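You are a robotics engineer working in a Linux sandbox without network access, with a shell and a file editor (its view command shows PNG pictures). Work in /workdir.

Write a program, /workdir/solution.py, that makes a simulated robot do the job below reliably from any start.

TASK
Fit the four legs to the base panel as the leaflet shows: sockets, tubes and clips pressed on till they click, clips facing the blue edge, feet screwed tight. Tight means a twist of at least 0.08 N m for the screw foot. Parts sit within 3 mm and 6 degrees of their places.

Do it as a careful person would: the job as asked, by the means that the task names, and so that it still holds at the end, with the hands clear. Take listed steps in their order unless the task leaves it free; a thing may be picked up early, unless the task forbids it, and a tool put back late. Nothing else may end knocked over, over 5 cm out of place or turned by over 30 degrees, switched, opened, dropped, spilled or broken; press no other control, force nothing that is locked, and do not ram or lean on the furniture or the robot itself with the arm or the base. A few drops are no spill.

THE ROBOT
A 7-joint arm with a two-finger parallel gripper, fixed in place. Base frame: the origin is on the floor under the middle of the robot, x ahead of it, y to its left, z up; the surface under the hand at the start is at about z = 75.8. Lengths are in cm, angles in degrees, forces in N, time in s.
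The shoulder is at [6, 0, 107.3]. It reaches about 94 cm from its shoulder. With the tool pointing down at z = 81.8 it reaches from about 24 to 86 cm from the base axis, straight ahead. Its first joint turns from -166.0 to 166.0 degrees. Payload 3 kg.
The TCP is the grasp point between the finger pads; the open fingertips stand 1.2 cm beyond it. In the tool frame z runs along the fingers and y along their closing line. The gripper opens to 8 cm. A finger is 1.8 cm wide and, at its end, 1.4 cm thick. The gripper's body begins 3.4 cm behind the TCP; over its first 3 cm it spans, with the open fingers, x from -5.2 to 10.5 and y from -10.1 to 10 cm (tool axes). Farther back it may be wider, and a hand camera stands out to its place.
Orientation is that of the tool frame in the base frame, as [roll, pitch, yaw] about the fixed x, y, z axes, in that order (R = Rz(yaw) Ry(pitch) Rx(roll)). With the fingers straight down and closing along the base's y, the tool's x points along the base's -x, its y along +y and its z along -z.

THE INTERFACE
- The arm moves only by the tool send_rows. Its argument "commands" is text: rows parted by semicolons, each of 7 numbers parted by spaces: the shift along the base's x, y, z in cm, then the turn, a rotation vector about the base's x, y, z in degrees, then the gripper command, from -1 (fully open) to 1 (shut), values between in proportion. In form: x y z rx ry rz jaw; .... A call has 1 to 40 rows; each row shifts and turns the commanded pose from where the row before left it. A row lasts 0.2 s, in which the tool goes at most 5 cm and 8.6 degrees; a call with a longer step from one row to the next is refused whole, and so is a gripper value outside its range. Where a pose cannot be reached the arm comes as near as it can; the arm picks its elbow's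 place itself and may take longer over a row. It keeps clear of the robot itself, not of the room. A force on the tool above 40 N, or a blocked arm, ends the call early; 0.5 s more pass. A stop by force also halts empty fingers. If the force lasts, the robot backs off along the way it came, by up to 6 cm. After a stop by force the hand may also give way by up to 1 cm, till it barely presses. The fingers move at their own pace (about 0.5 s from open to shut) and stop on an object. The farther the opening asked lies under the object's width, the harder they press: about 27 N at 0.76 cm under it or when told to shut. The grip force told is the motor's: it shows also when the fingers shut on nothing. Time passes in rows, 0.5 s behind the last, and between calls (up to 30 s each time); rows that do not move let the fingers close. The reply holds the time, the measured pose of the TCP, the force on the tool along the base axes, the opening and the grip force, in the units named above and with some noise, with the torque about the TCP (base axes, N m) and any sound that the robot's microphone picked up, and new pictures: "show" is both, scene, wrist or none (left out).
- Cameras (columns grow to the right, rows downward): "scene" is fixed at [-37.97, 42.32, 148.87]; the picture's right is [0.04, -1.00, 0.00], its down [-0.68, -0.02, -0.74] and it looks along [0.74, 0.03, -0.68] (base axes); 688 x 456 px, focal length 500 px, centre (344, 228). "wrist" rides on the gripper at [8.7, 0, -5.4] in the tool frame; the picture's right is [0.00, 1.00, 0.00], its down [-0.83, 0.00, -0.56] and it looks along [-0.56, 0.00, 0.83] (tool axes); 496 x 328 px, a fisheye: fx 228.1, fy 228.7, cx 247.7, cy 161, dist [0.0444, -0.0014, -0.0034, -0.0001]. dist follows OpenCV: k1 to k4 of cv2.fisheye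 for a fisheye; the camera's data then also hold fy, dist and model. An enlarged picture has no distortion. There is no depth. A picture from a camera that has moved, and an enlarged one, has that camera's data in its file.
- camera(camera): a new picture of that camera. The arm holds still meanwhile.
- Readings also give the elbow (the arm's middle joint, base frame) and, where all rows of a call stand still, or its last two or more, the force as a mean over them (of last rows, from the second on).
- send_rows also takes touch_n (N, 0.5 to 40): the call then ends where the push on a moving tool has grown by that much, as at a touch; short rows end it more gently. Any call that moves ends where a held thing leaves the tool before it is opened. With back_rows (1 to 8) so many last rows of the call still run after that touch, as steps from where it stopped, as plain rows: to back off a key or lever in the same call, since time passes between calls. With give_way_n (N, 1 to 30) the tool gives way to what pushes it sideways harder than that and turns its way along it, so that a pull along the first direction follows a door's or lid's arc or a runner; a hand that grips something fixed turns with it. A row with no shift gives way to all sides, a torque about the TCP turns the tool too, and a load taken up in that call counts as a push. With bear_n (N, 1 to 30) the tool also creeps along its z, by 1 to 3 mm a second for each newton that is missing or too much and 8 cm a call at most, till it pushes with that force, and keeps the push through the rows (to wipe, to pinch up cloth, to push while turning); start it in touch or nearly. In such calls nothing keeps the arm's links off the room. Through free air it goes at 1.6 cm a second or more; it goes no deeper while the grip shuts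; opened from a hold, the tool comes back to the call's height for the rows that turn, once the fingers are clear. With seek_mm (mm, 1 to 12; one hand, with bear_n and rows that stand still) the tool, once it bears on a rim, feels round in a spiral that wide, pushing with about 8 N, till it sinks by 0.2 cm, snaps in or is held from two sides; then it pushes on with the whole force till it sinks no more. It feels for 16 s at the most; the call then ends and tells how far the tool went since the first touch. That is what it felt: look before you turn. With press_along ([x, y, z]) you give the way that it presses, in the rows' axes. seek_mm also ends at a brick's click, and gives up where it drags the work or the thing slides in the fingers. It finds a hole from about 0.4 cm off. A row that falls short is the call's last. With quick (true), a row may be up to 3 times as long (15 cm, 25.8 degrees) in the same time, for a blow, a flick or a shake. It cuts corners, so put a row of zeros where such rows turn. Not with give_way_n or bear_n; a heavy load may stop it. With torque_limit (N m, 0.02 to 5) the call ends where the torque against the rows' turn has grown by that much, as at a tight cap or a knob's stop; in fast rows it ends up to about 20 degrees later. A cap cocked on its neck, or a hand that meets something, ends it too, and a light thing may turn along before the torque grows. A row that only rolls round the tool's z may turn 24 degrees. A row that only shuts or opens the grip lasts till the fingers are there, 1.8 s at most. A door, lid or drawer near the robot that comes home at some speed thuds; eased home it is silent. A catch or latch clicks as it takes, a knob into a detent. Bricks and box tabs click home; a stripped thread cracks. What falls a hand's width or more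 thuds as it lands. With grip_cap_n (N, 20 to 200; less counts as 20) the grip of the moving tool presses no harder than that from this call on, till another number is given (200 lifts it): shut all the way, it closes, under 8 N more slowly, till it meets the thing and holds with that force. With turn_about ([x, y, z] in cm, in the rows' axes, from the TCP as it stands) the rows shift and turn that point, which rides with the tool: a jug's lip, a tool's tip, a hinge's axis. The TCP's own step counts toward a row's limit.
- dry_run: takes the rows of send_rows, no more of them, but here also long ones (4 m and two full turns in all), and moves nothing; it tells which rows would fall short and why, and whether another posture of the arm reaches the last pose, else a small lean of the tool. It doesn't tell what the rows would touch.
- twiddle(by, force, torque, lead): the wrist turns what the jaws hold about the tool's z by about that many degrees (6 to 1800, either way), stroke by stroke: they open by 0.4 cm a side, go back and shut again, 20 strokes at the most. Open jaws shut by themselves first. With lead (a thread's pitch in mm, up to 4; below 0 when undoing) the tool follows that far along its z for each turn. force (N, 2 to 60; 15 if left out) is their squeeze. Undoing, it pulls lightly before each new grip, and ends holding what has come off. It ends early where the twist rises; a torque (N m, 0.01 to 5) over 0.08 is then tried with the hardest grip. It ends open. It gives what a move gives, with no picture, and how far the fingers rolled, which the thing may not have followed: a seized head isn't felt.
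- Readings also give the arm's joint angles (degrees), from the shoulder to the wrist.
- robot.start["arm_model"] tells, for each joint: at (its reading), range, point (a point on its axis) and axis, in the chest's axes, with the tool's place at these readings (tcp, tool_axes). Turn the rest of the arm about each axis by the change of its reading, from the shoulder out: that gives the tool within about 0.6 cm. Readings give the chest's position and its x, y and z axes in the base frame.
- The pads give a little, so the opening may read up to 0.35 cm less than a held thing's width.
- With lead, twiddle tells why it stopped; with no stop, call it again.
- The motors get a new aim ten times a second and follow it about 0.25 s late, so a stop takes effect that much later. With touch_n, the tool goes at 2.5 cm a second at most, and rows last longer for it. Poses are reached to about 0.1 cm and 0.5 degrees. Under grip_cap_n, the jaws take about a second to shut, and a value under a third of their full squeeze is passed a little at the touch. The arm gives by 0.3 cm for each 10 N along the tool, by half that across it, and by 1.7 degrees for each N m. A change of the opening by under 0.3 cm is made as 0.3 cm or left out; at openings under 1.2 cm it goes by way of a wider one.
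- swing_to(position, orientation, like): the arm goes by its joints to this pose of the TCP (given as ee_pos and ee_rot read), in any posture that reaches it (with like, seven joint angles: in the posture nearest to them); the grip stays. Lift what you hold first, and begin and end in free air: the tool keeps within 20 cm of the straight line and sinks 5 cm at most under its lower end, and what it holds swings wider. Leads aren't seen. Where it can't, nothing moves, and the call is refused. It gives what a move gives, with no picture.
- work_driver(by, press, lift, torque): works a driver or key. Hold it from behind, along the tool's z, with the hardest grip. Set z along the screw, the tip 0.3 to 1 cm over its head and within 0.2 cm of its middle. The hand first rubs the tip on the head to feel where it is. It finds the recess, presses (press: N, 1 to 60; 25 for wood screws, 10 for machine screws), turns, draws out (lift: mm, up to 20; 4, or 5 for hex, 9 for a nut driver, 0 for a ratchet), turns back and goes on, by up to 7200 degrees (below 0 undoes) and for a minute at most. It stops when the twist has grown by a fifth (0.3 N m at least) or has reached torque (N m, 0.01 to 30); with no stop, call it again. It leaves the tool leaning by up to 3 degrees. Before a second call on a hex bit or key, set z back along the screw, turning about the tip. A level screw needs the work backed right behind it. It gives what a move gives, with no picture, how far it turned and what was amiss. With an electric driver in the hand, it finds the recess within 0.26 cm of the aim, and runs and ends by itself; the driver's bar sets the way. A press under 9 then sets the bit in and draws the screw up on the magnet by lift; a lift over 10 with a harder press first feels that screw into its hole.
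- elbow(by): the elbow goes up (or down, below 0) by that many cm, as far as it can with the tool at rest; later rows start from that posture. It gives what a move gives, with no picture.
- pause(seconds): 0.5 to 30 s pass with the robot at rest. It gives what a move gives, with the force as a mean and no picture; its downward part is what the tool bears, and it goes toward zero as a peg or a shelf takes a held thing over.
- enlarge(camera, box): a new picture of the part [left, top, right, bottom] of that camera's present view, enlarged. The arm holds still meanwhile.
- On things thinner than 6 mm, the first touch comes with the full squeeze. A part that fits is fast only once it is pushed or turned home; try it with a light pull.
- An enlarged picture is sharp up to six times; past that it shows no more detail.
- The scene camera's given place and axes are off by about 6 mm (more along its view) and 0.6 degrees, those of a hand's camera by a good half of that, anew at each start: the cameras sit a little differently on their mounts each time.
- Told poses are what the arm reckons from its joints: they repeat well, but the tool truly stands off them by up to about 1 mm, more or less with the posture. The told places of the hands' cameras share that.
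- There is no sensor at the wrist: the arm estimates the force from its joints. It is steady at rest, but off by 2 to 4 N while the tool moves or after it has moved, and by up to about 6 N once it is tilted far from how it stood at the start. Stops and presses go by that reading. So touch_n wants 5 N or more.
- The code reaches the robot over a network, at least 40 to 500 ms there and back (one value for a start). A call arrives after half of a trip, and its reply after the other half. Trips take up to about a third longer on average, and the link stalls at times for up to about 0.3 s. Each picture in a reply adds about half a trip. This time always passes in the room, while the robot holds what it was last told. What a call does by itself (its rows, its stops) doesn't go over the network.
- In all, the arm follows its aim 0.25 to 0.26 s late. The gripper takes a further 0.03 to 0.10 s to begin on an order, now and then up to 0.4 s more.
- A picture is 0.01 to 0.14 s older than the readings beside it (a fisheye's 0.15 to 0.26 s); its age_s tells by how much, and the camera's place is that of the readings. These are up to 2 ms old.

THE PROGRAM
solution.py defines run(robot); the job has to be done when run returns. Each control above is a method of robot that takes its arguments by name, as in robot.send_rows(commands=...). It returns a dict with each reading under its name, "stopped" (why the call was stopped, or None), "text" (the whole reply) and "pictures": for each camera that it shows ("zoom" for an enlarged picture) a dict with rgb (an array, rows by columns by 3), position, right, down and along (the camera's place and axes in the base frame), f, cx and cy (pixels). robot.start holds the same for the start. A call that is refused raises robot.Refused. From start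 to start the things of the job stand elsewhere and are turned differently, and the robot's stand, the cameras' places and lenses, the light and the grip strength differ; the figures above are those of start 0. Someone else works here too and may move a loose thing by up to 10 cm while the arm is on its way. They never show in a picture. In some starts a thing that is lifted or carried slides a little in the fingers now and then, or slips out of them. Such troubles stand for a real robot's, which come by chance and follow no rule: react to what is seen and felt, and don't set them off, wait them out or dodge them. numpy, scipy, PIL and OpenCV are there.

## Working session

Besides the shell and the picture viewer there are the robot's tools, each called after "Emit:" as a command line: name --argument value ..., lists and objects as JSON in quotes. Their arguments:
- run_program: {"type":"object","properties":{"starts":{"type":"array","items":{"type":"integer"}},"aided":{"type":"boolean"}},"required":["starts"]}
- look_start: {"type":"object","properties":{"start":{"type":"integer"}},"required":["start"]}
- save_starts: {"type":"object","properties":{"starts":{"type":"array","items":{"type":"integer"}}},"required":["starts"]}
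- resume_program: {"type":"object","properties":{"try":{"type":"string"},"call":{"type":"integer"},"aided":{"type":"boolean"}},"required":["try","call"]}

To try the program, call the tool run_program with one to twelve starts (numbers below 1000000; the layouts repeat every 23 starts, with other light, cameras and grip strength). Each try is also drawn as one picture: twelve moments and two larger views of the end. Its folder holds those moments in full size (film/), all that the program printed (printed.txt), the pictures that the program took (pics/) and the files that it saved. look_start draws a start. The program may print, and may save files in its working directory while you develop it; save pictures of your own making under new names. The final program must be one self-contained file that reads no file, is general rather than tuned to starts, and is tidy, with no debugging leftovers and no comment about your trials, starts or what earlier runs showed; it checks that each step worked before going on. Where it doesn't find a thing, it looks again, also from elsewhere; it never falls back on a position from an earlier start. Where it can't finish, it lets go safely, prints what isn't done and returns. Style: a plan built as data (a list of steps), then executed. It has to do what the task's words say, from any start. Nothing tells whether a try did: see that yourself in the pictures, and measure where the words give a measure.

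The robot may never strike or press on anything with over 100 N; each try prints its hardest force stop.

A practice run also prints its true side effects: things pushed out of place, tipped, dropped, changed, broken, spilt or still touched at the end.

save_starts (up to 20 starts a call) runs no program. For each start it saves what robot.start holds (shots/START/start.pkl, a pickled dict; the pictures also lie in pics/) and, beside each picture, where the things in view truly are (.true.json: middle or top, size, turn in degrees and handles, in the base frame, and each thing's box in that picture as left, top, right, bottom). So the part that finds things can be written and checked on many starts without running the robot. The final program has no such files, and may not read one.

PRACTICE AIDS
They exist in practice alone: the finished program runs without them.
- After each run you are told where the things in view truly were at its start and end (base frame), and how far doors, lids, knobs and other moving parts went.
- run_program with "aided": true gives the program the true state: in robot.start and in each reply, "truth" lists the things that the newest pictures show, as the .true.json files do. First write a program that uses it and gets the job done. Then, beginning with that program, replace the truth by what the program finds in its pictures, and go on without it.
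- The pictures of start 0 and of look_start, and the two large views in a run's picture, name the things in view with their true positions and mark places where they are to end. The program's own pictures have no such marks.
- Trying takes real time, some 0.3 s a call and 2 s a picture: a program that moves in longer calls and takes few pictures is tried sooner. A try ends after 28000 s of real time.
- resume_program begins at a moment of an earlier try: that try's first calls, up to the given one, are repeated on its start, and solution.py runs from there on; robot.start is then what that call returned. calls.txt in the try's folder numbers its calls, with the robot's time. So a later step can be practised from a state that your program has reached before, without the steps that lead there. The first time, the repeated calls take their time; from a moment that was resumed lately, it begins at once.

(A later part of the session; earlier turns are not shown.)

```bash
cd /workdir; cat src/50_motion.py; cat src/60_plan.py
```

```text
# ---------------------------------------------------------------- the arm itself

LONGEST_SWING = np.array([40, 40, 60, 60, 70, 70, 170])

# Ever narrower routes: the gap to keep, the number of random stops to try, and the share of a full swing.
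ROUTE_TIERS = ((2.0, 0, 1.0), (1.6, 30, 0.6), (0.8, 80, 0.3))


class Arm:
    """Drives the robot and keeps its last readings."""

    def __init__(self, robot):
        self.robot, self.chain = robot, Chain(robot.start)
        self.mount = np.eye(4)
        self.jaw = -1.0
        self.load, self.load_width = None, 0.0
        self.table = None
        self.sounds, self.has_popped = [], False
        self.note(robot.start)

    def note(self, reply):
        self.reply = reply
        self.pose = pose(reply["ee_pos"], Rotation.from_euler("xyz", reply["ee_rot"], degrees=True).as_matrix())
        self.joints = np.array(reply["joint angles"], float)
        self.opening = float(reply["gripper_width"])
        self.force = np.array(reply.get("mean force", reply["force"]), float)
        self.sounds += [row for row in reply["text"].splitlines() if row.startswith("heard")]
        self.has_popped |= any("pop" in sound for sound in self.sounds)
        return reply

    def call(self, name, **arguments):
        try:
            self.note(getattr(self.robot, name)(**arguments))
        except self.robot.Refused as refusal:
            raise Refusal(f"{name} was refused: {refusal}") from refusal
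        if self.load and self.opening < 0.4 * self.load_width:
            self.load = None
            raise Trouble("the part slipped out of the fingers")
        return self.reply

    def body(self):
        return Body(self.chain, self.opening if self.load else 4 * (1 - self.jaw), self.load)

    def rows(self, steps, **options):
        """Sends rows of shifts and turns; tells whether they ran to their end."""
        rows = [" ".join(f"{value:.4f}" for value in (*step, self.jaw)) for step in steps]
        for first in range(0, len(rows), 40):
            reply = self.call("send_rows", commands="; ".join(rows[first:first + 40]), **options)
            if reply["stopped"] or "leant" in reply["text"]:
                return False
        return True

    def rest(self, count=2):
        return self.rows([np.zeros(6)] * count)

    def glide(self, target, pace=2.0, rest=1, **options):
        """Moves in a straight line, by at most `pace` cm a row."""
        offset, rotation = difference(self.pose, target)
        count = max(1, math.ceil(max(np.linalg.norm(offset) / pace, np.linalg.norm(rotation) / 6)))
        return self.rows([np.append(offset, rotation) / count] * count + [np.zeros(6)] * rest, **options)

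    def mind_contact(self):
        """Gives way if a move through free air has run into something."""
        if self.reply["stopped"] or np.linalg.norm(self.force) > 12:
            self.rows([np.append(0.03 * self.force, np.zeros(3))] * 2 + [np.zeros(6)])
            raise Trouble("the hand ran into something")

    def settle_at(self, target, within=0.06):
        """Glides to a pose and takes out what is left of the error."""
        for _ in range(3):
            upright = self.glide(target, pace=1.5, rest=2)
            self.mind_contact()
            if not upright:
                raise Trouble("the arm cannot hold the tool that way")
            offset, rotation = difference(self.pose, target)
            if np.linalg.norm(offset) < within and np.linalg.norm(rotation) < within * 10:
                return
        if np.linalg.norm(offset) > 0.4:
            raise Trouble("the arm fell short")

    def feel_along(self, target, pace=0.5):
        """Glides to a pose unless something is in the way; tells whether it got there."""
        before = self.force
        way = unit(target[:3, 3] - self.pose[:3, 3])
        for _ in range(5):
            if self.glide(target, pace, rest=2, touch_n=9):
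                return (before - self.force) @ way < 9
            self.rest(3)
            if (before - self.force) @ way > 6:
                break
        return False

    def has_clicked(self):
        return any("snap" in sound or "click" in sound for sound in self.sounds)

    def press(self, lowest, unloaded, hardest):
        """Pushes down step by step, at most to the height `lowest`; eases off and tells whether it clicked."""
        while not self.has_clicked() and self.force[2] - unloaded < hardest and self.pose[2, 3] > lowest:
            if not self.rows([[0, 0, -0.15, 0, 0, 0], np.zeros(6), np.zeros(6)]):
                break
        self.rows([[0, 0, 0.03 * max(self.force[2] - unloaded - 2, 0), 0, 0, 0], np.zeros(6), np.zeros(6)])
        return self.has_clicked()

    def seek(self):
        """Feels round for the opening under a part that bears on a rim."""
        self.rows([np.zeros(6)] * 2, bear_n=8, seek_mm=4, press_along=[0, 0, -1])

    def open_to(self, width):
        self.jaw = float(np.clip(1 - width / 4, -1, 1))
        self.rest(1)

    def close_on(self, width):
        self.open_to(0)
        self.load_width = width
        if not -0.6 < self.opening - width < 0.3:
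            raise Trouble("the fingers did not close on the part")

    def release(self, width):
        """Opens by little steps at first, so that the fingers do not jerk what they held."""
        for gap in (0.25, 0.6):
            self.open_to(min(self.load_width + gap, width))
        self.open_to(width)

    def swing(self, joints):
        """Goes to a posture by the joints, or else in rows along the same way."""
        target = self.chain.tool_at(joints)[0]
        try:
            self.call("swing_to", position=target[:3, 3].tolist(), orientation=roll_pitch_yaw(target),
                      like=[float(angle) for angle in joints])
        except Refusal:
            count = int(np.abs(joints - self.joints).max() / 1.2) + 2
            tools = self.chain.tool_at(np.linspace(self.joints, joints, count))
            self.rows([np.append(*difference(*ends)) for ends in zip(tools, tools[1:])] + [np.zeros(6)])
            if np.abs(joints - self.joints).max() > 30:
                raise
        self.mind_contact()

    def travel(self, goal, things):
        """Swings to a posture; tells whether there was a clear way."""
        router = Router(self.body(), things, self.load and self.table)
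        for margin, samples, stride in ROUTE_TIERS:
            postures = router.route(self.joints, goal, margin, samples)
            if postures is not None:
                for first, second in zip(postures, postures[1:]):
                    count = math.ceil((np.abs(second - first) / LONGEST_SWING).max() / stride - 0.01)
                    for joints in np.linspace(first, second, count + 1)[1:]:
                        self.swing(joints)
                return True
        return False

    def come_to(self, joints, tools, things):
        """Travels to the last of some tool poses that lead away from a posture."""
        postures = self.chain.follow(joints, tools)
        if postures is None or not self.travel(postures[-1], things):
            raise Trouble("there is no clear way for the arm")
        self.settle_at(tools[-1], 0.15)

    def picture(self, point, radius):
        """An enlarged picture from the hand camera of a ball about a point."""
        local = apply(inverse(self.pose @ CAMERA), point)
        distance, aside = np.linalg.norm(local), math.hypot(local[0], local[1])
        lens = self.robot.start["pictures"]["wrist"]
        off_axis = math.atan2(aside, local[2])
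        middle = lens["f"] * off_axis * (1 + 0.04 * off_axis ** 2) * local[:2] / max(aside, 1e-6)
        half = max(lens["f"] * 0.95 * math.atan(radius / distance), 36)
        rows, columns = np.shape(lens["rgb"])[:2]
        column, row = np.clip(middle + [lens["cx"], lens["cy"]], 30, [columns - 30, rows - 30])
        box = [max(column - half, 0), max(row - half, 0), min(column + half, columns), min(row + half, rows)]
        reply = self.robot.enlarge(camera="wrist", box=[int(value) for value in box])
        return View(reply["pictures"]["zoom"], self.mount, self.pose, self.opening)

    def look(self, point, radius, eyes, things, turned=None):
        """A picture from the best of the places `eyes`, a list of (place, cost); None if none will do."""
        if not eyes:
            return None
        tools, costs = [], []
        for eye, cost in eyes:
            for roll in range(0, 360, 30):
                camera = frame(eye, point - eye, heading(roll + 90) + 0.01 * Z) @ turn(X, -10)
                tool = camera @ inverse(CAMERA)
                tools.append(tool)
                off = 0 if turned is None else angle_between(heading(roll), heading(turned))
                costs.append(cost + (angle_between(tool[:3, 2], -Z) / 60) ** 2 + (off / 25) ** 2)
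        joints, strain = self.chain.reach(tools)
        costs = np.array(costs) + strain + np.abs(joints - self.joints) @ [0.4, 0.4, 1, 0.4, 1, 0.5, 0.6] / 100
        body = self.body()
        free = (index for index in np.argsort(costs)[:np.isfinite(costs).sum()][:200]
                if body.gap(things, joints[index]) >= 2.2)
        for index in itertools.islice(free, 5):
            if self.travel(joints[index], things):
                self.rest(1)
                return self.picture(point, radius)
        return None


def eyes_over(point, distance, slants=(0, 15, 30, 45), ideal=0, headings=range(0, 360, 30)):
    """Camera places around a point, the dearer the more their slant differs from the ideal."""
    return [(point + distance * (math.cos(math.radians(slant)) * Z + math.sin(math.radians(slant)) * heading(way)),
             (abs(slant - ideal) / 15) ** 1.5)
            for slant in slants for way in (headings if slant else [0])]


# ---------------------------------------------------------------- planning grips

DOWN = pose(rotation=np.diag([-1.0, 1.0, -1.0]))
APPROACH, LIFT = 6.0, 3.5
ARM_MARGIN = 0.8
TOO_DEAR = 16.0
MAKESHIFT = 6.0


@dataclass(eq=False)
class Grip:
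    """The tool's pose in a part's frame. Grips of one `kind` differ by a symmetry of the part."""
    pose: np.ndarray
    width: float
    cost: float = 0.0
    kind: tuple = None
    for_fitting: bool = True


def grip_at(height, way, tilt, back=0.0, aside=0.0):
    """The hand comes from the heading `way`, tilted from the part's axis with its camera on top."""
    return shift(z=height) @ turn(Z, way) @ shift(back, aside) @ turn(Y, tilt) @ DOWN


def along_axis(at, roll):
    """The hand comes from the x of a frame and closes along its z."""
    return at @ turn(Y, 90) @ turn(Z, roll) @ DOWN


def both_ways(tilts):
    return sorted({sign * tilt for tilt in tilts for sign in (1, -1)})


def socket_grips():
    """On the collar; for one that has fallen over also from aside, across the plate, and by its ends."""
    for way, tilt, back in itertools.product(range(0, 360, 15), (-30, -15, 0, 15, 25, 35, 45), (0, 0.6)):
        on_ribs = (0, 0.5, 5, 6, 5, 0.5)[way % 90 // 15]
        cost = on_ribs + (tilt / 30) ** 2 + 5 * back + 0.3 * (tilt < 0)
        yield Grip(grip_at(3.25, way, tilt, back), 4.1, cost, (way % 90, tilt, back))
    for way, tilt, back in itertools.product(range(0, 360, 90), range(-180, 180, 10), both_ways((0, 1.0, 2.0))):
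        yield Grip(grip_at(1.3, way, tilt, back), 5.6, MAKESHIFT + abs(back), ("plate", tilt, back), False)
        if 45 < abs(tilt) < 125 and not back:
            yield Grip(grip_at(3.1, way, tilt), 4.1, MAKESHIFT, ("collar", tilt), False)
    for way, out, slant, roll in itertools.product(range(0, 360, 90), (1.75, 2.3), (-25, 0, 25), (90, -90)):
        tool = along_axis(turn(Z, way) @ shift(out, 0, 2.5) @ turn(Z, slant), roll)
        yield Grip(tool, SOCKET_HEIGHT - PEG_LENGTH, MAKESHIFT + out - 1.75, ("ends", out, slant, roll), False)


def tube_grips():
    tilts = both_ways((0, 20, 35, 45, 55, 65, 78, 90, 102, 115, 125, 135))
    for height, way, tilt, back in itertools.product(
            (0.6, 1.3, 2.5, 4.0, 5.5, 7.0, 8.2, 9.2, 10.2, 10.9), range(0, 360, 10), tilts, (0, 0.6)):
        cost = ((abs(tilt) - 60) / 45) ** 2 + 0.15 * abs(height - 9) + 2 * back + 0.6 * (tilt < 0)
        fitting = not back and (4 <= height < 10.5 and 40 < tilt < 110 or 9 < height < 10.5 and -80 < tilt < 40)
        yield Grip(grip_at(height, way, tilt, back * np.sign(tilt)), 3.1, cost + 2 * (abs(height - 5.75) > 5),
                   (height, tilt, back), fitting)


def clip_grips():
    """Across the ring, from plate to gap, across the plate; for one that has fallen over also from below."""
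    for place, way, roll in itertools.product((70, 110, 150, 180, 210, 250, 290), range(0, 360, 20), (90, -90)):
        at = pose(1.85 * heading(place) + CLIP_HEIGHT / 2 * Z) @ turn(Z, way)
        yield Grip(along_axis(at, roll), CLIP_HEIGHT, MAKESHIFT, ("faces", place, way, roll), False)
    for tilt in (-75, -60, -45, -30, 0, 20, 35, 42, 50, 60, 70, 85):
        cost, height = min(((tilt - 50) / 40) ** 2, MAKESHIFT), 1.8 if abs(tilt) < 55 else 1.5
        choices = [(way, back, 0, 4.08, abs((way + 90) % 180 - 90) / 20 + back)
                   for way in (160, 170, 180, 190, 200, 340, 0, 20) for back in (0, 0.5, 0.9)]
        choices += [(way, back, aside, 4.77, 0.5 + back)
                    for way, aside in ((90, 0.615), (270, -0.615)) for back in (0.3, 0.7, 1.0, 1.4)]
        choices += [(180, 2.8, 0, 4.6, 4.0), (0, -2.8, 0, 4.6, 4.0)]
        choices += [(way, back, 0, 4.08, MAKESHIFT) for way in (30, 150, 210, 330) for back in (0, 0.9)]
        for way, back, aside, width, extra in choices:
            tool = grip_at(height, way, tilt, back, aside)
            fitting = tilt >= 35 and 80 < way < 280 and extra < MAKESHIFT
            yield Grip(tool, width, cost + extra, (way, tilt, back), fitting)
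            yield Grip(turned_over(CLIP) @ tool, width, cost + extra, ("below", way, tilt, back), False)


def foot_grips():
    """On the disc; for one that has fallen over also on the stem or the neck."""
    for way, tilt, back in itertools.product(range(0, 360, 10), both_ways((0, 15, 25, 35, 45, 55, 67, 80)), (0, 0.6)):
        cost = min((tilt / 20) ** 2, 3 + abs(tilt) / 40) + 5 * back + 0.3 * (tilt < 0)
        yield Grip(grip_at(4.7, way, tilt, back), 5.3, cost, (tilt, back), not back)
    for way, tilt in itertools.product(range(0, 360, 10), both_ways((90, 105, 112, 120, 130, 150, 180))):
        yield Grip(grip_at(0.95, way, tilt), 2.0, MAKESHIFT, ("stem", tilt), False)
        if abs(tilt) < 125:
            yield Grip(grip_at(2.6, way, tilt), 3.16, MAKESHIFT, ("neck", tilt), False)


GRIPS = {SOCKET: list(socket_grips()), TUBE: list(tube_grips()), CLIP: list(clip_grips()), FOOT: list(foot_grips())}


@dataclass(eq=False)
class Plan:
    """How a part is taken or let go: the tool's path from outside, and the posture at its end."""
    cost: float
    part: Thing
    grip: Grip
    joints: np.ndarray
    opening: float
    path: list

    @property
    def tool(self):
        return self.path[-1]


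@dataclass(eq=False)
class Move:
    """How a part is taken, the pose in which it is let go, and that in which it comes to rest."""
    cost: float
    pick: Plan
    release: Thing
    stage: Thing


def between(start, end, spacing=1.5):
    """Poses along a straight shift."""
    offset = end[:3, 3] - start[:3, 3]
    return [moved(start, share * offset) for share in np.linspace(0, 1, int(np.linalg.norm(offset) / spacing) + 2)]


def releases(stage):
    """Poses, with costs, in which a part may be let go: at rest on its stage, or aslant so that it tips into place."""
    parts, costs, rest = [stage], [0.0], apply(stage.pose, stage.shape.skin)
    for axis, tip in itertools.product((X, Y), (13, -13, 26, -26)):
        if abs(stage.pose[2, :3] @ axis) < 0.1 and not stage.stands_tall:
            aslant = stage.pose @ turn(axis, tip)
            points = apply(aslant, stage.shape.skin)
            lowest = points[:, 2].argmin()
            parts.append(replace(stage, pose=moved(aslant, np.append(rest[lowest, :2], stage.base) - points[lowest])))
            costs.append(abs(tip) / 4)
    return parts, costs


def within_sense(tools):
    """Which tool poses keep the hand off the table and do not point upward."""
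    corners = np.array([[x, y, -3.4] for x in (-2, 2) for y in (-10, 10)]
                       + [[-5, 0, -4.3], [11, 0, -4.5], [0, 2.5, 1.2], [0, -2.5, 1.2]])
    return ((tools[:, 2, :3] @ corners.T).min(1) + tools[:, 2, 3] > TABLE_Z) & (tools[:, 2, 2] < 0.25)


class Planner:
    def __init__(self, chain):
        self.chain = chain
        self.tried = []

    def was_tried(self, tools):
        """How often each of the tool poses, or one like it, has been tried in this step."""
        return sum((np.linalg.norm((tools - tool)[:, :3] * [3, 3, 3, 1], axis=(1, 2)) < 2 for tool in self.tried),
                   np.zeros(len(tools)))

    def judge(self, part, grip, joints, things, rise):
        """Cost and opening for going in open and out with the part, or the other way round."""
        tool = part.pose @ grip.pose
        backs, ups = between(tool, tool @ shift(z=-APPROACH)), between(tool, moved(tool, rise * Z))
        shut = Body(self.chain, grip.width + 0.5)
        if gap_to([part], apply(tool, shut.points)) < 0.1 or shut.hand_gap(things, tool, 0.2) < 0.15:
            return None
        gap = min(shut.hand_gap(things, ups, 1.5), shut.arm_gap(things, joints) - ARM_MARGIN)
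        if gap < 0.15:
            return None
        verdicts = []
        for play in (2.0, 1.2, 0.7):
            opening = min(grip.width + play, 8)
            least = min(gap, Body(self.chain, opening).hand_gap(things, backs, 1.5))
            verdicts.append((0.6 / play ** 2 + 0.6 / least - 0.55 if least > 0.15 else np.inf, opening))
            if least >= gap:
                break
        for line in (backs, ups) if min(verdicts)[0] < np.inf else ():
            postures = self.chain.follow(joints, [line[len(line) // 2], line[-1]])
            if postures is None or shut.arm_gap(things, postures) < ARM_MARGIN:
                return None
        return min(verdicts) if min(verdicts)[0] < np.inf else None

    def plans(self, parts, grips, things, rise=LIFT, costs=0.0, skip=lambda part, grip: False, limit=TOO_DEAR):
        """Ways to take, or to set down, one of the parts with one of the grips; the best come first."""
        if not parts or not grips:
            return
        tools = (np.array([part.pose for part in parts])[:, None] @ np.array([grip.pose for grip in grips]))
        costs = (np.reshape(costs, (-1, 1)) + [grip.cost for grip in grips] + (6 * tools[..., 2, 1]) ** 2).ravel()
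        tools = tools.reshape(-1, 4, 4)
        costs += 4 * self.was_tried(tools)
        usable = np.nonzero(within_sense(tools) & (costs < limit))[0]
        order, waiting = usable[np.argsort(costs[usable], kind="stable")], []

        def pair(index):
            return parts[index // len(grips)], grips[index % len(grips)]

        while len(order) or waiting:
            if len(order) and (not waiting or costs[order[0]] < waiting[0][0]):
                batch, order = [index for index in order[:150] if not skip(*pair(index))], order[150:]
                for index, joints, strain in zip(batch, *self.chain.reach(tools[batch])):
                    if (cost := costs[index] + min(strain, 4 + strain / 4)) < limit:
                        heapq.heappush(waiting, (cost, index, joints, None))
                continue
            cost, index, joints, opening = heapq.heappop(waiting)
            part, grip = pair(index)
            if skip(part, grip):
                continue
            if opening is not None:
                yield Plan(cost, part, grip, joints, opening, [tools[index] @ shift(z=-APPROACH), tools[index]])
            elif verdict := self.judge(part, grip, joints, [thing for thing in things if thing is not part], rise):
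                if cost + verdict[0] < limit:
                    heapq.heappush(waiting, (cost + verdict[0], index, joints, verdict[1]))

    def shoves(self, tube, grips, things):
        """Ways to roll a lying tube off its neighbour between the fingertips and then to grip it."""
        others = [thing for thing in things if thing is not tube]
        across = unit(np.cross(tube.pose[:3, 2], Z))
        rolled = [replace(tube, pose=moved(tube.pose, way * across)) for way in (1.3, -1.3, 2.1, -2.1)]
        rolled = [part for part in rolled if gap_to(others, apply(part.pose, TUBE.skin)) > 0.5]
        for plan in self.plans(rolled, grips, others, costs=4.0):
            body = Body(self.chain, plan.opening)
            shallow = moved(plan.tool, (tube.middle[2] + 0.55 - apply(plan.tool, body.points)[:, 2].min()) * Z)
            start = moved(shallow, tube.middle - plan.part.middle)
            path = [start @ shift(z=1.5 - APPROACH), start, shallow, plan.tool]
            swept = [tool for ends in zip(path, path[1:]) for tool in between(*ends, 0.7)]
            if body.hand_gap(others, swept) > 0.15 and self.chain.follow(plan.joints, path[::-1]) is not None:
                yield replace(plan, part=tube, path=path)

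    def nudges(self, part, step, things):
        """Ways to push a part by a step with the shut fingers."""
        body, way = Body(self.chain, 0), unit(step)
        others, skin = [thing for thing in things if thing is not part], apply(part.pose, part.shape.skin)
        starts = []
        for level in (part.base + 0.5, part.base + 2.1):
            points = skin[skin[:, 2] > level + 0.4]
            if starts or not len(points):
                break
            ahead = points @ way
            contact = points[ahead < ahead.min() + 0.8].mean(0)
            for tilt, roll, aside in itertools.product(
                    (0, 25, -25, 45, -45, 60, -60), range(0, 360, 20), (0, 0.6, -0.6)):
                start = pose(contact + aside * np.cross(Z, way)) @ grip_at(0, bearing(way) + roll, tilt)
                tips = apply(start, body.points[body.points[:, 2] > -1])
                start = moved(start, (level - tips[:, 2].min()) * Z + (ahead.min() - 0.6 - max(tips @ way)) * way)
                if body.hand_gap(things, start, 0.3) > 0.2 and not self.was_tried(start[None]).any():
                    starts.append(start)
        for start, joints, strain in zip(starts, *self.chain.reach(starts)) if starts else ():
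            end = moved(start, step + 0.6 * way)
            path = [start @ shift(z=-APPROACH), start, end, end @ shift(z=-APPROACH)]
            down, onward = between(*path[:2]), between(*path[1:3], 0.7) + between(*path[2:])
            if strain < MAKESHIFT and body.hand_gap(things, down) > 0.2 and body.hand_gap(others, onward) > 0.2:
                lines = [self.chain.follow(joints, line) for line in (down[::-2], onward[::3])]
                if all(line is not None and body.arm_gap(others, line) > ARM_MARGIN for line in lines):
                    yield Plan(strain, part, None, joints, 0, path[:3])

    def picks(self, part, grips, things, skip=lambda part, grip: False):
        """Ways to take a part, with a shove only if there is none without."""
        plain = False
        for plan in self.plans([part], grips, things, skip=skip):
            plain = True
            yield plan
        if not plain and part.shape is TUBE and abs(part.pose[2, 2]) < 0.1:
            level = [grip for grip in grips if abs((part.pose @ grip.pose)[2, 1]) < 0.1]
            yield from (plan for plan in self.shoves(part, level, things) if not skip(part, plan.grip))

    @staticmethod
    def priced(search, grips, most):
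        """The grips of the kinds that a search comes up with, each at the cost of its best plan."""
        best = {}
        for plan in search(lambda part, grip: grip.kind in best):
            best[plan.grip.kind] = plan
            if len(best) >= most:
                break
        return [replace(grip, cost=best[grip.kind].cost) for grip in grips if grip.kind in best], best

    def fitting_grips(self, goal, things, rise):
        """The grips with which a part can be brought to its seat."""
        grips = [grip for grip in GRIPS[goal.shape] if grip.for_fitting]
        return self.priced(lambda skip: self.plans([goal], grips, things, rise, skip=skip), grips, 50)[0]

    def placings(self, stage, grips, things, skip=lambda part, grip: False):
        parts, costs = releases(stage)
        return self.plans(parts, grips, things, costs=costs, skip=skip, limit=2 * TOO_DEAR)

    def regrips(self, finals, stages, costs, things):
        """The best way to take a part from each stage in turn."""
        served = set()
        for plan in self.plans(stages, finals, things, costs=costs, skip=lambda stage, grip: stage in served,
                               limit=1.5 * TOO_DEAR):
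            served.add(plan.part)
            yield plan

    def staging(self, part, finals, stages, costs, things):
        """The best way to set a part down where one of the final grips can take it, or None."""
        grips = [replace(grip, cost=grip.cost / 3) for grip in GRIPS[part.shape]]
        firsts, picks = self.priced(lambda skip: self.picks(part, grips, things, skip), grips, 60)
        poses = np.reshape([grip.pose for grip in firsts], (-1, 4, 4))
        ways = [tuple(stage.pose[2].round(2)) for stage in stages]
        possible = {way: any(within_sense(release.pose @ poses).any() for release in releases(stage)[0])
                    for way, stage in dict(zip(ways, stages)).items()}
        costs = np.where([possible[way] for way in ways], costs, np.inf)
        others, moves = [thing for thing in things if thing is not part], []
        for regrip in self.regrips(finals, stages, costs, others):
            if place := next(self.placings(regrip.part, firsts, others), None):
                moves.append(Move(regrip.cost + place.cost, picks[place.grip.kind], place.part, regrip.part))
            if len(moves) >= 6:
                break
        return min(moves, key=lambda move: move.cost, default=None)

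    def feeding_grips(self, finals, stages, costs, things):
        """The grips with which a part can be set down where one of the final grips can take it."""
        served = [plan.part for plan in itertools.islice(self.regrips(finals, stages, costs, things), 12)]
        grips = [replace(grip, cost=grip.cost / 3) for grip in GRIPS[served[0].shape]] if served else []
        return self.priced(lambda skip: (plan for stage in served for plan in self.placings(stage, grips, things, skip)),
                           grips, 150)[0]
```

```bash
cd /workdir; sed -n 1,330p src/70_job.py
```

```text
# ---------------------------------------------------------------- the job

FRAMING = {SOCKET: 5.5, TUBE: 8.0, CLIP: 5.5, FOOT: 5.5}
FIRMLY_HELD, LOOSELY_HELD = (0.3, 0.08, 0.3, 0.8, 1.2, 1.5), (0.5, 0.1, 0.5, 1.5, 5.0, 5.0)
SLIDES = ([(x, z, 0) for z in (0, 0.6, 1.2, 1.8, -0.6) for x in (0, -0.6, -1.2, 0.6, 1.2) if x or z]
          + [(0, 0, angle) for angle in both_ways((4, 12, 20, 32))])
LEANING = 0.27
TIGHT = 0.15
THREAD_PITCH, THREAD_LENGTH = 3.0, 0.9   # mm; cm

# Views in the panel's frame: x, y, distance, radius, slant, and heading of the camera.
PANEL_VIEWS = [(-3, 0, 34, 22, 0, 0), (-5, 10, 25, 14, 0, 120), (-5, -10, 25, 14, 0, 240), (0, 0, 32, 22, 25, 180)]
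WIDE_SURVEY = [(-10, y) for y in (-46, -23, 0, 23, 46)] + [(16, y) for y in (44, 22, 0, -22, -44)]
CLOSE_SURVEY = [(x, side * y) for x, side in ((-14, 1), (4, -1), (22, 1)) for y in range(-54, 55, 18)]
UNKNOWN = Shape("unknown", [Solid((20, -45, -2), (55, 50, 32)), Solid((-21, -65, -2), (35, 65, 11))])


def end_vote(part, z, view, others):
    """How far a part's end at the height z bears out its supposed way up: -1 to 1, or 0 if it is not seen."""
    mark, ways = MARKS[part.shape], np.arange(0, 360, 4) if part.shape is TUBE else np.arange(40, 320, 4)
    points = apply(part.pose, [[radius * heading(way) + z * Z for way in ways] for radius in mark.rings])
    seen = view.shows(points) & ~hidden(points.reshape(-1, 3), view.eye, others).reshape(4, -1)
    seen = seen.all(0).reshape(-1, 5).all(1)
    if seen.mean() < 0.6 or angle_between(view.eye - points[0, 0], part.pose[:3, 2] * (1 if z else -1)) > 66:
        return 0.0
    light = sample(view.log_rgb.mean(-1), view.project(points))
    steps = (light[2:].mean(0) - light[:2].mean(0)).reshape(-1, 5).mean(1)[seen]
    contrast = np.percentile(steps if part.shape is TUBE else np.abs(steps), 70)
    return float(np.clip(2.5 * (contrast / mark.contrast - 1), -0.6, 1)) * (1 if z == mark.z else -1)


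def staging_rests(shape):
    """The ways to set a part down, each with its headings and its oddness. A tube is not stood up."""
    for poses, oddness in rests(shape):
        ways = range(0, 360, 20) if len(poses) > 1 else [0]
        if shape is not TUBE or len(poses) > 1:
            yield poses[0], ways, oddness
        if shape is CLIP and abs(poses[0, 2, 0]) < 0.5:
            yield poses[0] @ turned_over(CLIP), ways, oddness


def aligned(goal, part):
    """Of the poses that are as good as the goal, the one nearest to a part's present pose."""
    relative = inverse(goal) @ part.pose
    spin = bearing([relative[0, 0] + relative[1, 1], relative[1, 0] - relative[0, 1]])
    return goal @ turn(Z, {SOCKET: 90 * round(spin / 90), CLIP: 0}.get(part.shape, spin))


class Job:
    def __init__(self, robot):
        self.arm = Arm(robot)
        self.planner = Planner(self.arm.chain)
        self.bench, self.panel_views = None, []
        self.legs = [{} for _ in LEG_PLACES]
        self.last_place = None

    # ------------------------------------------------------------ looking

    def find_panel(self):
        arm = self.arm
        panel, score = guess_panel(View(arm.robot.camera(camera="scene")["pictures"]["scene"]))
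        views = []
        for x, y, distance, radius, slant, way in PANEL_VIEWS if score > 0.6 else ():
            point = apply(panel, (x, y, 0))
            view = arm.look(point, radius, eyes_over(point, distance, (0, 12, 25), slant),
                            [Thing(UNKNOWN, panel), Thing(WALLS, panel)], bearing(panel[:3, 0]) + way)
            if view and not views:
                panel, holes = match_holes(view, panel)
                view = view if holes >= 8 else None
            views += [view] if view else []
        if len(views) >= 3:
            mount, panel, residual, used = calibrate(views, panel)
            if used >= 3 and residual < 1.2:
                arm.mount, arm.table = mount, Thing(OVER_TABLE, panel)
                self.bench, self.panel_views = Bench(panel), views
                return
        arm.swing(arm.joints + [30, -10, 0, 0, 0, 0, 0])
        raise Trouble("the panel is not to be seen")

    def sweep(self, places, distance, things):
        points = [apply(self.bench.panel.pose, (x, y, 0)) for x, y in places]
        views = [self.arm.look(point, distance * 2 / 3, eyes_over(point, distance), things) for point in points]
        return [view for view in views if view]

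    def survey(self):
        bench = self.bench
        things = bench.things + [Thing(UNKNOWN, bench.panel.pose)]
        views = self.panel_views + self.sweep(WIDE_SURVEY, 36, things)
        self.arm.mount, panel, _, _ = calibrate(views, bench.panel.pose)
        self.bench = bench = Bench(panel)
        bench.take_stock(views)
        if any(bench.missing(shape) for shape in COUNTS) or not bench.all_of(LEAFLET):
            bench.take_stock(views + self.sweep(CLOSE_SURVEY, 28, things))
        if not bench.all_of(LEAFLET):
            bench.things.append(Thing(Shape("unknown", UNKNOWN.solids[:1]), panel, fitted=True))
        self.last_place = bench.panel.middle

    def look_around(self, point):
        """Brings the surroundings of a point up to date, and searches on while something is missing."""
        bench, point = self.bench, np.append(point[:2], PANEL_Z)
        sides = bearing(point - self.arm.chain.shoulder) + np.array([[110, 140, 80], [-110, -140, -80]])
        views = [self.arm.look(point, 19, eyes_over(point, 30, (0, 15, 30), 15, ways), bench.things) for ways in sides]
        views = [view for view in views if view]
        bench.take_stock(views)
        for places, distance in ((WIDE_SURVEY, 36), (CLOSE_SURVEY, 28)):
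            if any(bench.missing(shape) for shape in SEATS):
                views += self.sweep(places, distance, bench.things)
                bench.take_stock(views)
        self.keep_seated_feet()

    def keep_seated_feet(self):
        """Counts a foot that has dropped into a tube's mouth as put in: lifting it could pull the tube out."""
        for (leg, parts), foot in itertools.product(enumerate(self.legs), self.loose(FOOT)):
            seat = self.bench.seat_of(FOOT, leg)
            offset = foot.middle - seat.middle
            if (TUBE in parts and FOOT not in parts and angle_between(foot.pose[:3, 2], Z) < 5
                    and np.linalg.norm(offset[:2]) < 0.45 and -0.3 < offset[2] < SEATS[FOOT].entered):
                foot.pose, foot.fitted, parts[FOOT] = moved(seat.pose, offset[2] * Z), True, foot

    def find_ends(self, part):
        """Looks at the ends of a tube or a clip and turns its frame the way that they show."""
        others, votes, used = self.bench.besides(part), [], []
        ends = sorted((0.0, 2 * part.shape.middle[2]),
                      key=lambda z: np.linalg.norm(apply(part.pose, z * Z) - self.arm.chain.shoulder))
        self.last_place = part.middle
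        for slant, z in itertools.product((50, 35, 50), ends):
            point, outward = apply(part.pose, z * Z), part.pose[:3, 2] * (1 if z else -1)
            face = apply(part.pose, rim(MARKS[part.shape].rings[-1], z)[:, :3]) + 0.4 * outward
            eyes = [(eye, cost + (angle_between(eye - point, outward) / 35) ** 2) for distance in (17, 24)
                    for eye, cost in eyes_over(point, distance, (0, 20, 35, 50, 65), slant, range(0, 360, 15))
                    if angle_between(eye - point, outward) < 62 and hidden(face, eye, others).mean() < 0.2
                    and all(angle_between(eye - point, earlier - point) > 15 for earlier in used)]
            if view := self.arm.look(point, FRAMING[part.shape] - 1, eyes, self.bench.things):
                used.append(view.eye)
                self.see_again(part, view)
                votes.append(end_vote(part, z, view, others))
            if abs(sum(votes)) >= 1 or np.count_nonzero(votes) >= 3:
                break
        if sum(votes) < 0:
            part.pose = part.pose @ turned_over(part.shape)
        part.ends_known = any(votes)

    def see_again(self, part, view):
        """Refines a part's pose from a close view."""
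        others, spreads = self.bench.besides(part), (0.4, 0.2, 0.1, 0.05)
        again = fit(part, [view], others, (0.5, 0.5, 0.05, 0.4, 0.4, 8), spreads=spreads)
        if again.score < 0.55:
            free = fit(part, [view], others, (0.5, 0.5, 0.3, 5, 5, 8), spreads=spreads)
            again = free if free.score > again.score + 0.15 and free.base > TABLE_Z - 0.2 else again
        if again.score < CONVINCING or np.linalg.norm(again.middle - part.middle) > 1.2:
            raise Trouble(f"the {part.shape.name} is not where it was")
        part.pose = again.pose

    def see_load(self, view):
        """Measures how the held part sits in the hand, where it may have slid."""
        arm = self.arm

        def fitted(x, z, angle):
            guess = replace(arm.load, pose=arm.pose @ shift(x, 0, z) @ turn(Y, angle) @ arm.load.pose)
            freedom = LOOSELY_HELD if angle else FIRMLY_HELD
            return fit(guess, [view], (), freedom, arm.pose, (0.4, 0.25, 0.15, 0.08, 0.04))

        def merit(thing):
            return thing.score - 0.06 - 0.003 * np.linalg.norm(difference(best.pose, thing.pose)[1])

        best = fitted(0, 0, 0)
        if best.score < 0.75:
            slid = max((fitted(*slide) for slide in SLIDES), key=merit)
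            best = slid if merit(slid) > best.score else best
        if best.score < 0.3:
            raise Trouble("the part is not to be made out in the hand")
        arm.load.pose = inverse(arm.pose) @ best.pose
        return best

    # ------------------------------------------------------------ taking and setting down

    def take(self, plan):
        """Grips a part after a last look at it, and lifts it clear."""
        arm, part = self.arm, plan.part
        self.last_place = part.middle
        self.planner.tried.append(plan.tool)
        arm.open_to(plan.opening)
        arm.come_to(plan.joints, between(plan.tool, plan.path[0], 3), self.bench.things)
        planned = part.pose
        self.see_again(part, arm.picture(part.middle, FRAMING[part.shape]))
        path = part.pose @ inverse(planned) @ np.array(plan.path)
        arm.settle_at(path[0], 0.1)
        for tool in path[1:]:
            if not arm.feel_along(tool, 0.5 if len(path) == 2 else 0.3):
                raise Trouble("something is in the fingers' way")
        arm.settle_at(path[-1], 0.1)
        arm.close_on(plan.grip.width)
        arm.load = replace(part, pose=inverse(plan.grip.pose))
        self.bench.things.remove(part)
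        self.lift(max(LIFT, SEATS[part.shape].rise * self.bench.is_on_leg(part)))

    def lift(self, height):
        if not self.arm.glide(moved(self.arm.pose, height * Z), pace=0.8):
            raise Trouble(f"the part did not come up: {self.arm.reply['stopped']}")

    def carry_over(self, goals, rise, costs=0.0):
        """Brings the held part over one of the goals; gives the plan for setting it down."""
        arm, turns = self.arm, SYMMETRIES[self.arm.load.shape]
        costs = np.repeat(np.broadcast_to(costs, len(goals)), len(turns))
        goals = [replace(goal, pose=goal.pose @ turned) for goal in goals for turned in turns]
        grip = Grip(inverse(arm.load.pose), arm.load_width)
        plans = self.planner.plans(goals, [grip], self.bench.things, rise, costs, limit=2 * TOO_DEAR)
        for plan in itertools.islice(plans, 6):
            above = arm.chain.follow(plan.joints, between(plan.tool, moved(plan.tool, rise * Z), 4))
            if above is not None and arm.travel(above[-1], self.bench.things):
                self.planner.tried.append(plan.tool)
                arm.settle_at(moved(plan.tool, rise * Z), 0.15)
                return plan
        raise Trouble("there is no way to set the part down")

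    def let_go(self, opening):
        """Opens the fingers; gives the part, now on the bench again."""
        arm = self.arm
        part, arm.load = replace(arm.load, pose=arm.pose @ arm.load.pose), None
        self.bench.things.append(part)
        self.last_place = part.middle
        arm.release(opening)
        return part

    def withdraw(self):
        """Takes the open hand back along its axis, or upward if that way is barred."""
        arm, start = self.arm, self.arm.pose
        if not arm.glide(start @ shift(z=-APPROACH), pace=1.0):
            arm.glide(start, pace=1.0)
            self.lift(2 * APPROACH)

    def set_down(self, stages, costs=0.0):
        arm = self.arm
        plan = self.carry_over(stages, LIFT, costs)
        held = self.see_load(arm.picture(apply(arm.pose, arm.load.middle), 6.5))
        tool = aligned(plan.part.pose, held) @ inverse(arm.load.pose)
        arm.settle_at(moved(tool, 1.0 * Z), 0.15)
        arm.feel_along(tool, 0.25)
        part = self.let_go(plan.opening)
        self.withdraw()
        return part

    def stages(self, part, spare_panel=False):
        """Free places to rest a part on, in all its ways of resting, with their costs."""
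        bench = self.bench
        others = [thing for thing in bench.besides(part) if thing.shape is not WALLS]
        table = Grid(bench.panel.pose, (-13, 26), (-56, 57), 2).points(TABLE_Z + 1).reshape(-1, 3)
        room = np.minimum.reduce([thing.distance(table) for thing in others])
        reach = np.linalg.norm((table - self.arm.chain.shoulder)[:, :2], axis=1)
        dear = 0.4 * np.maximum(11 - room, 0) + ((reach - 60) / 12) ** 2 + np.linalg.norm(table - part.middle, axis=1) / 60
        spots = [] if spare_panel else [(apply(bench.panel.pose, (x, 0, 0)), 0.0) for x in (4, -4)]
        for index in np.argsort(dear):
            if len(spots) < 7 and room[index] > 4 and all(np.linalg.norm(table[index] - spot) > 8 for spot, _ in spots):
                spots.append((table[index] - Z, dear[index]))
        stages, costs = [], []
        for (spot, cost), (rest, ways, oddness) in itertools.product(spots, staging_rests(part.shape)):
            for way in ways:
                stage = replace(part, pose=moved(turn(Z, way) @ rest, spot))
                points = apply(stage.pose, part.shape.skin)
                if gap_to(others, points[points[:, 2] > spot[2] + 0.9], enough=1) > 0.8:
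                    stages.append(stage)
                    costs.append(cost + 40 * oddness + 2 * (abs(stage.pose[2, 2] - part.pose[2, 2]) > 0.3))
        return stages, np.array(costs)

    def is_pinned(self, part, things):
        """Whether lifting a part would upset another."""
        loose = [thing for thing in things if thing is not part and thing.shape in SEATS and not thing.fitted]
        points = apply(part.pose, part.shape.skin)
        return gap_to(loose, np.array([points + height * Z for height in (1, 2, 3)])) < min(gap_to(loose, points), 0.2) - 0.1

    def move(self, way):
        self.take(way.pick)
        part = self.set_down([way.release])
        part.pose = way.stage.pose @ inverse(way.release.pose) @ part.pose

    def way_aside(self, part, point):
        """How to move a part well away from a point, or None."""
        stages, costs = self.stages(part, spare_panel=True)
        near = np.array([np.linalg.norm(stage.middle - point) < 16 for stage in stages])
        return self.planner.staging(part, GRIPS[part.shape], stages, costs + 20 * near, self.bench.things)

    def way_to_grips(self, part, finals):
        """The first of one or two moves after which a final grip can take a part, or None."""
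        planner, things = self.planner, self.bench.things
        stages, costs = self.stages(part)
        return planner.staging(part, finals, stages, costs, things) or planner.staging(
            part, planner.feeding_grips(finals, stages, costs, self.bench.besides(part)), stages, costs, things)

    def prepare(self, part, finals):
        """Makes a part easier to take: sets it down elsewhere, or moves a neighbour out of the way."""
        things = self.bench.things
        way = not self.is_pinned(part, things) and self.way_to_grips(part, finals)
        for other in sorted(self.loose(*SEATS), key=lambda other: np.linalg.norm(other.middle - part.middle))[1:4]:
            rest = self.bench.besides(other)
            if not way and np.linalg.norm(other.middle - part.middle) < 18 and not self.is_pinned(part, rest) and next(
                    self.planner.picks(part, GRIPS[part.shape], rest), None):
                way = self.way_aside(other, part.middle)
        if way:
            self.move(way)
        return bool(way)

    def nudge(self, part):
        """Pushes a part that is hemmed in to where it has room; tells whether there was a way."""
        arm, things = self.arm, self.bench.things
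        plans = (plan for step in self.bench.pushes(part, arm.chain.shoulder)
                 for plan in self.planner.nudges(part, step, things))
        plan = not part.stands_tall and next(plans, None)
        if not plan:
            return False
        self.last_place = part.middle
        self.planner.tried.append(plan.path[1])
        arm.open_to(0)
        arm.come_to(plan.joints, between(plan.path[1], plan.path[0], 3), things)
        if arm.feel_along(plan.path[1]):
            arm.feel_along(plan.path[2], 0.3)
            arm.glide(moved(arm.pose, 0.5 * unit((plan.path[1] - plan.path[2])[:3, 3])))
        part.pose = moved(part.pose, (arm.pose - plan.path[1])[:3, 3] * [1, 1, 0])
        self.withdraw()
        arm.open_to(8)
        self.look_around(part.middle)
        return True

    def loose(self, *shapes):
        return [thing for thing in self.bench.things if thing.shape in shapes and not thing.fitted]

    def lying_on(self, goal):
        """The loose parts that are in the way of a part going to its goal."""
        rise = SEATS[goal.shape].rise
        column = np.array([apply(goal.pose, goal.shape.skin) + height * Z for height in (0, rise / 2, rise)])
        return [part for part in self.loose(*SEATS) if gap_to([part], column) < 1.2]
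```

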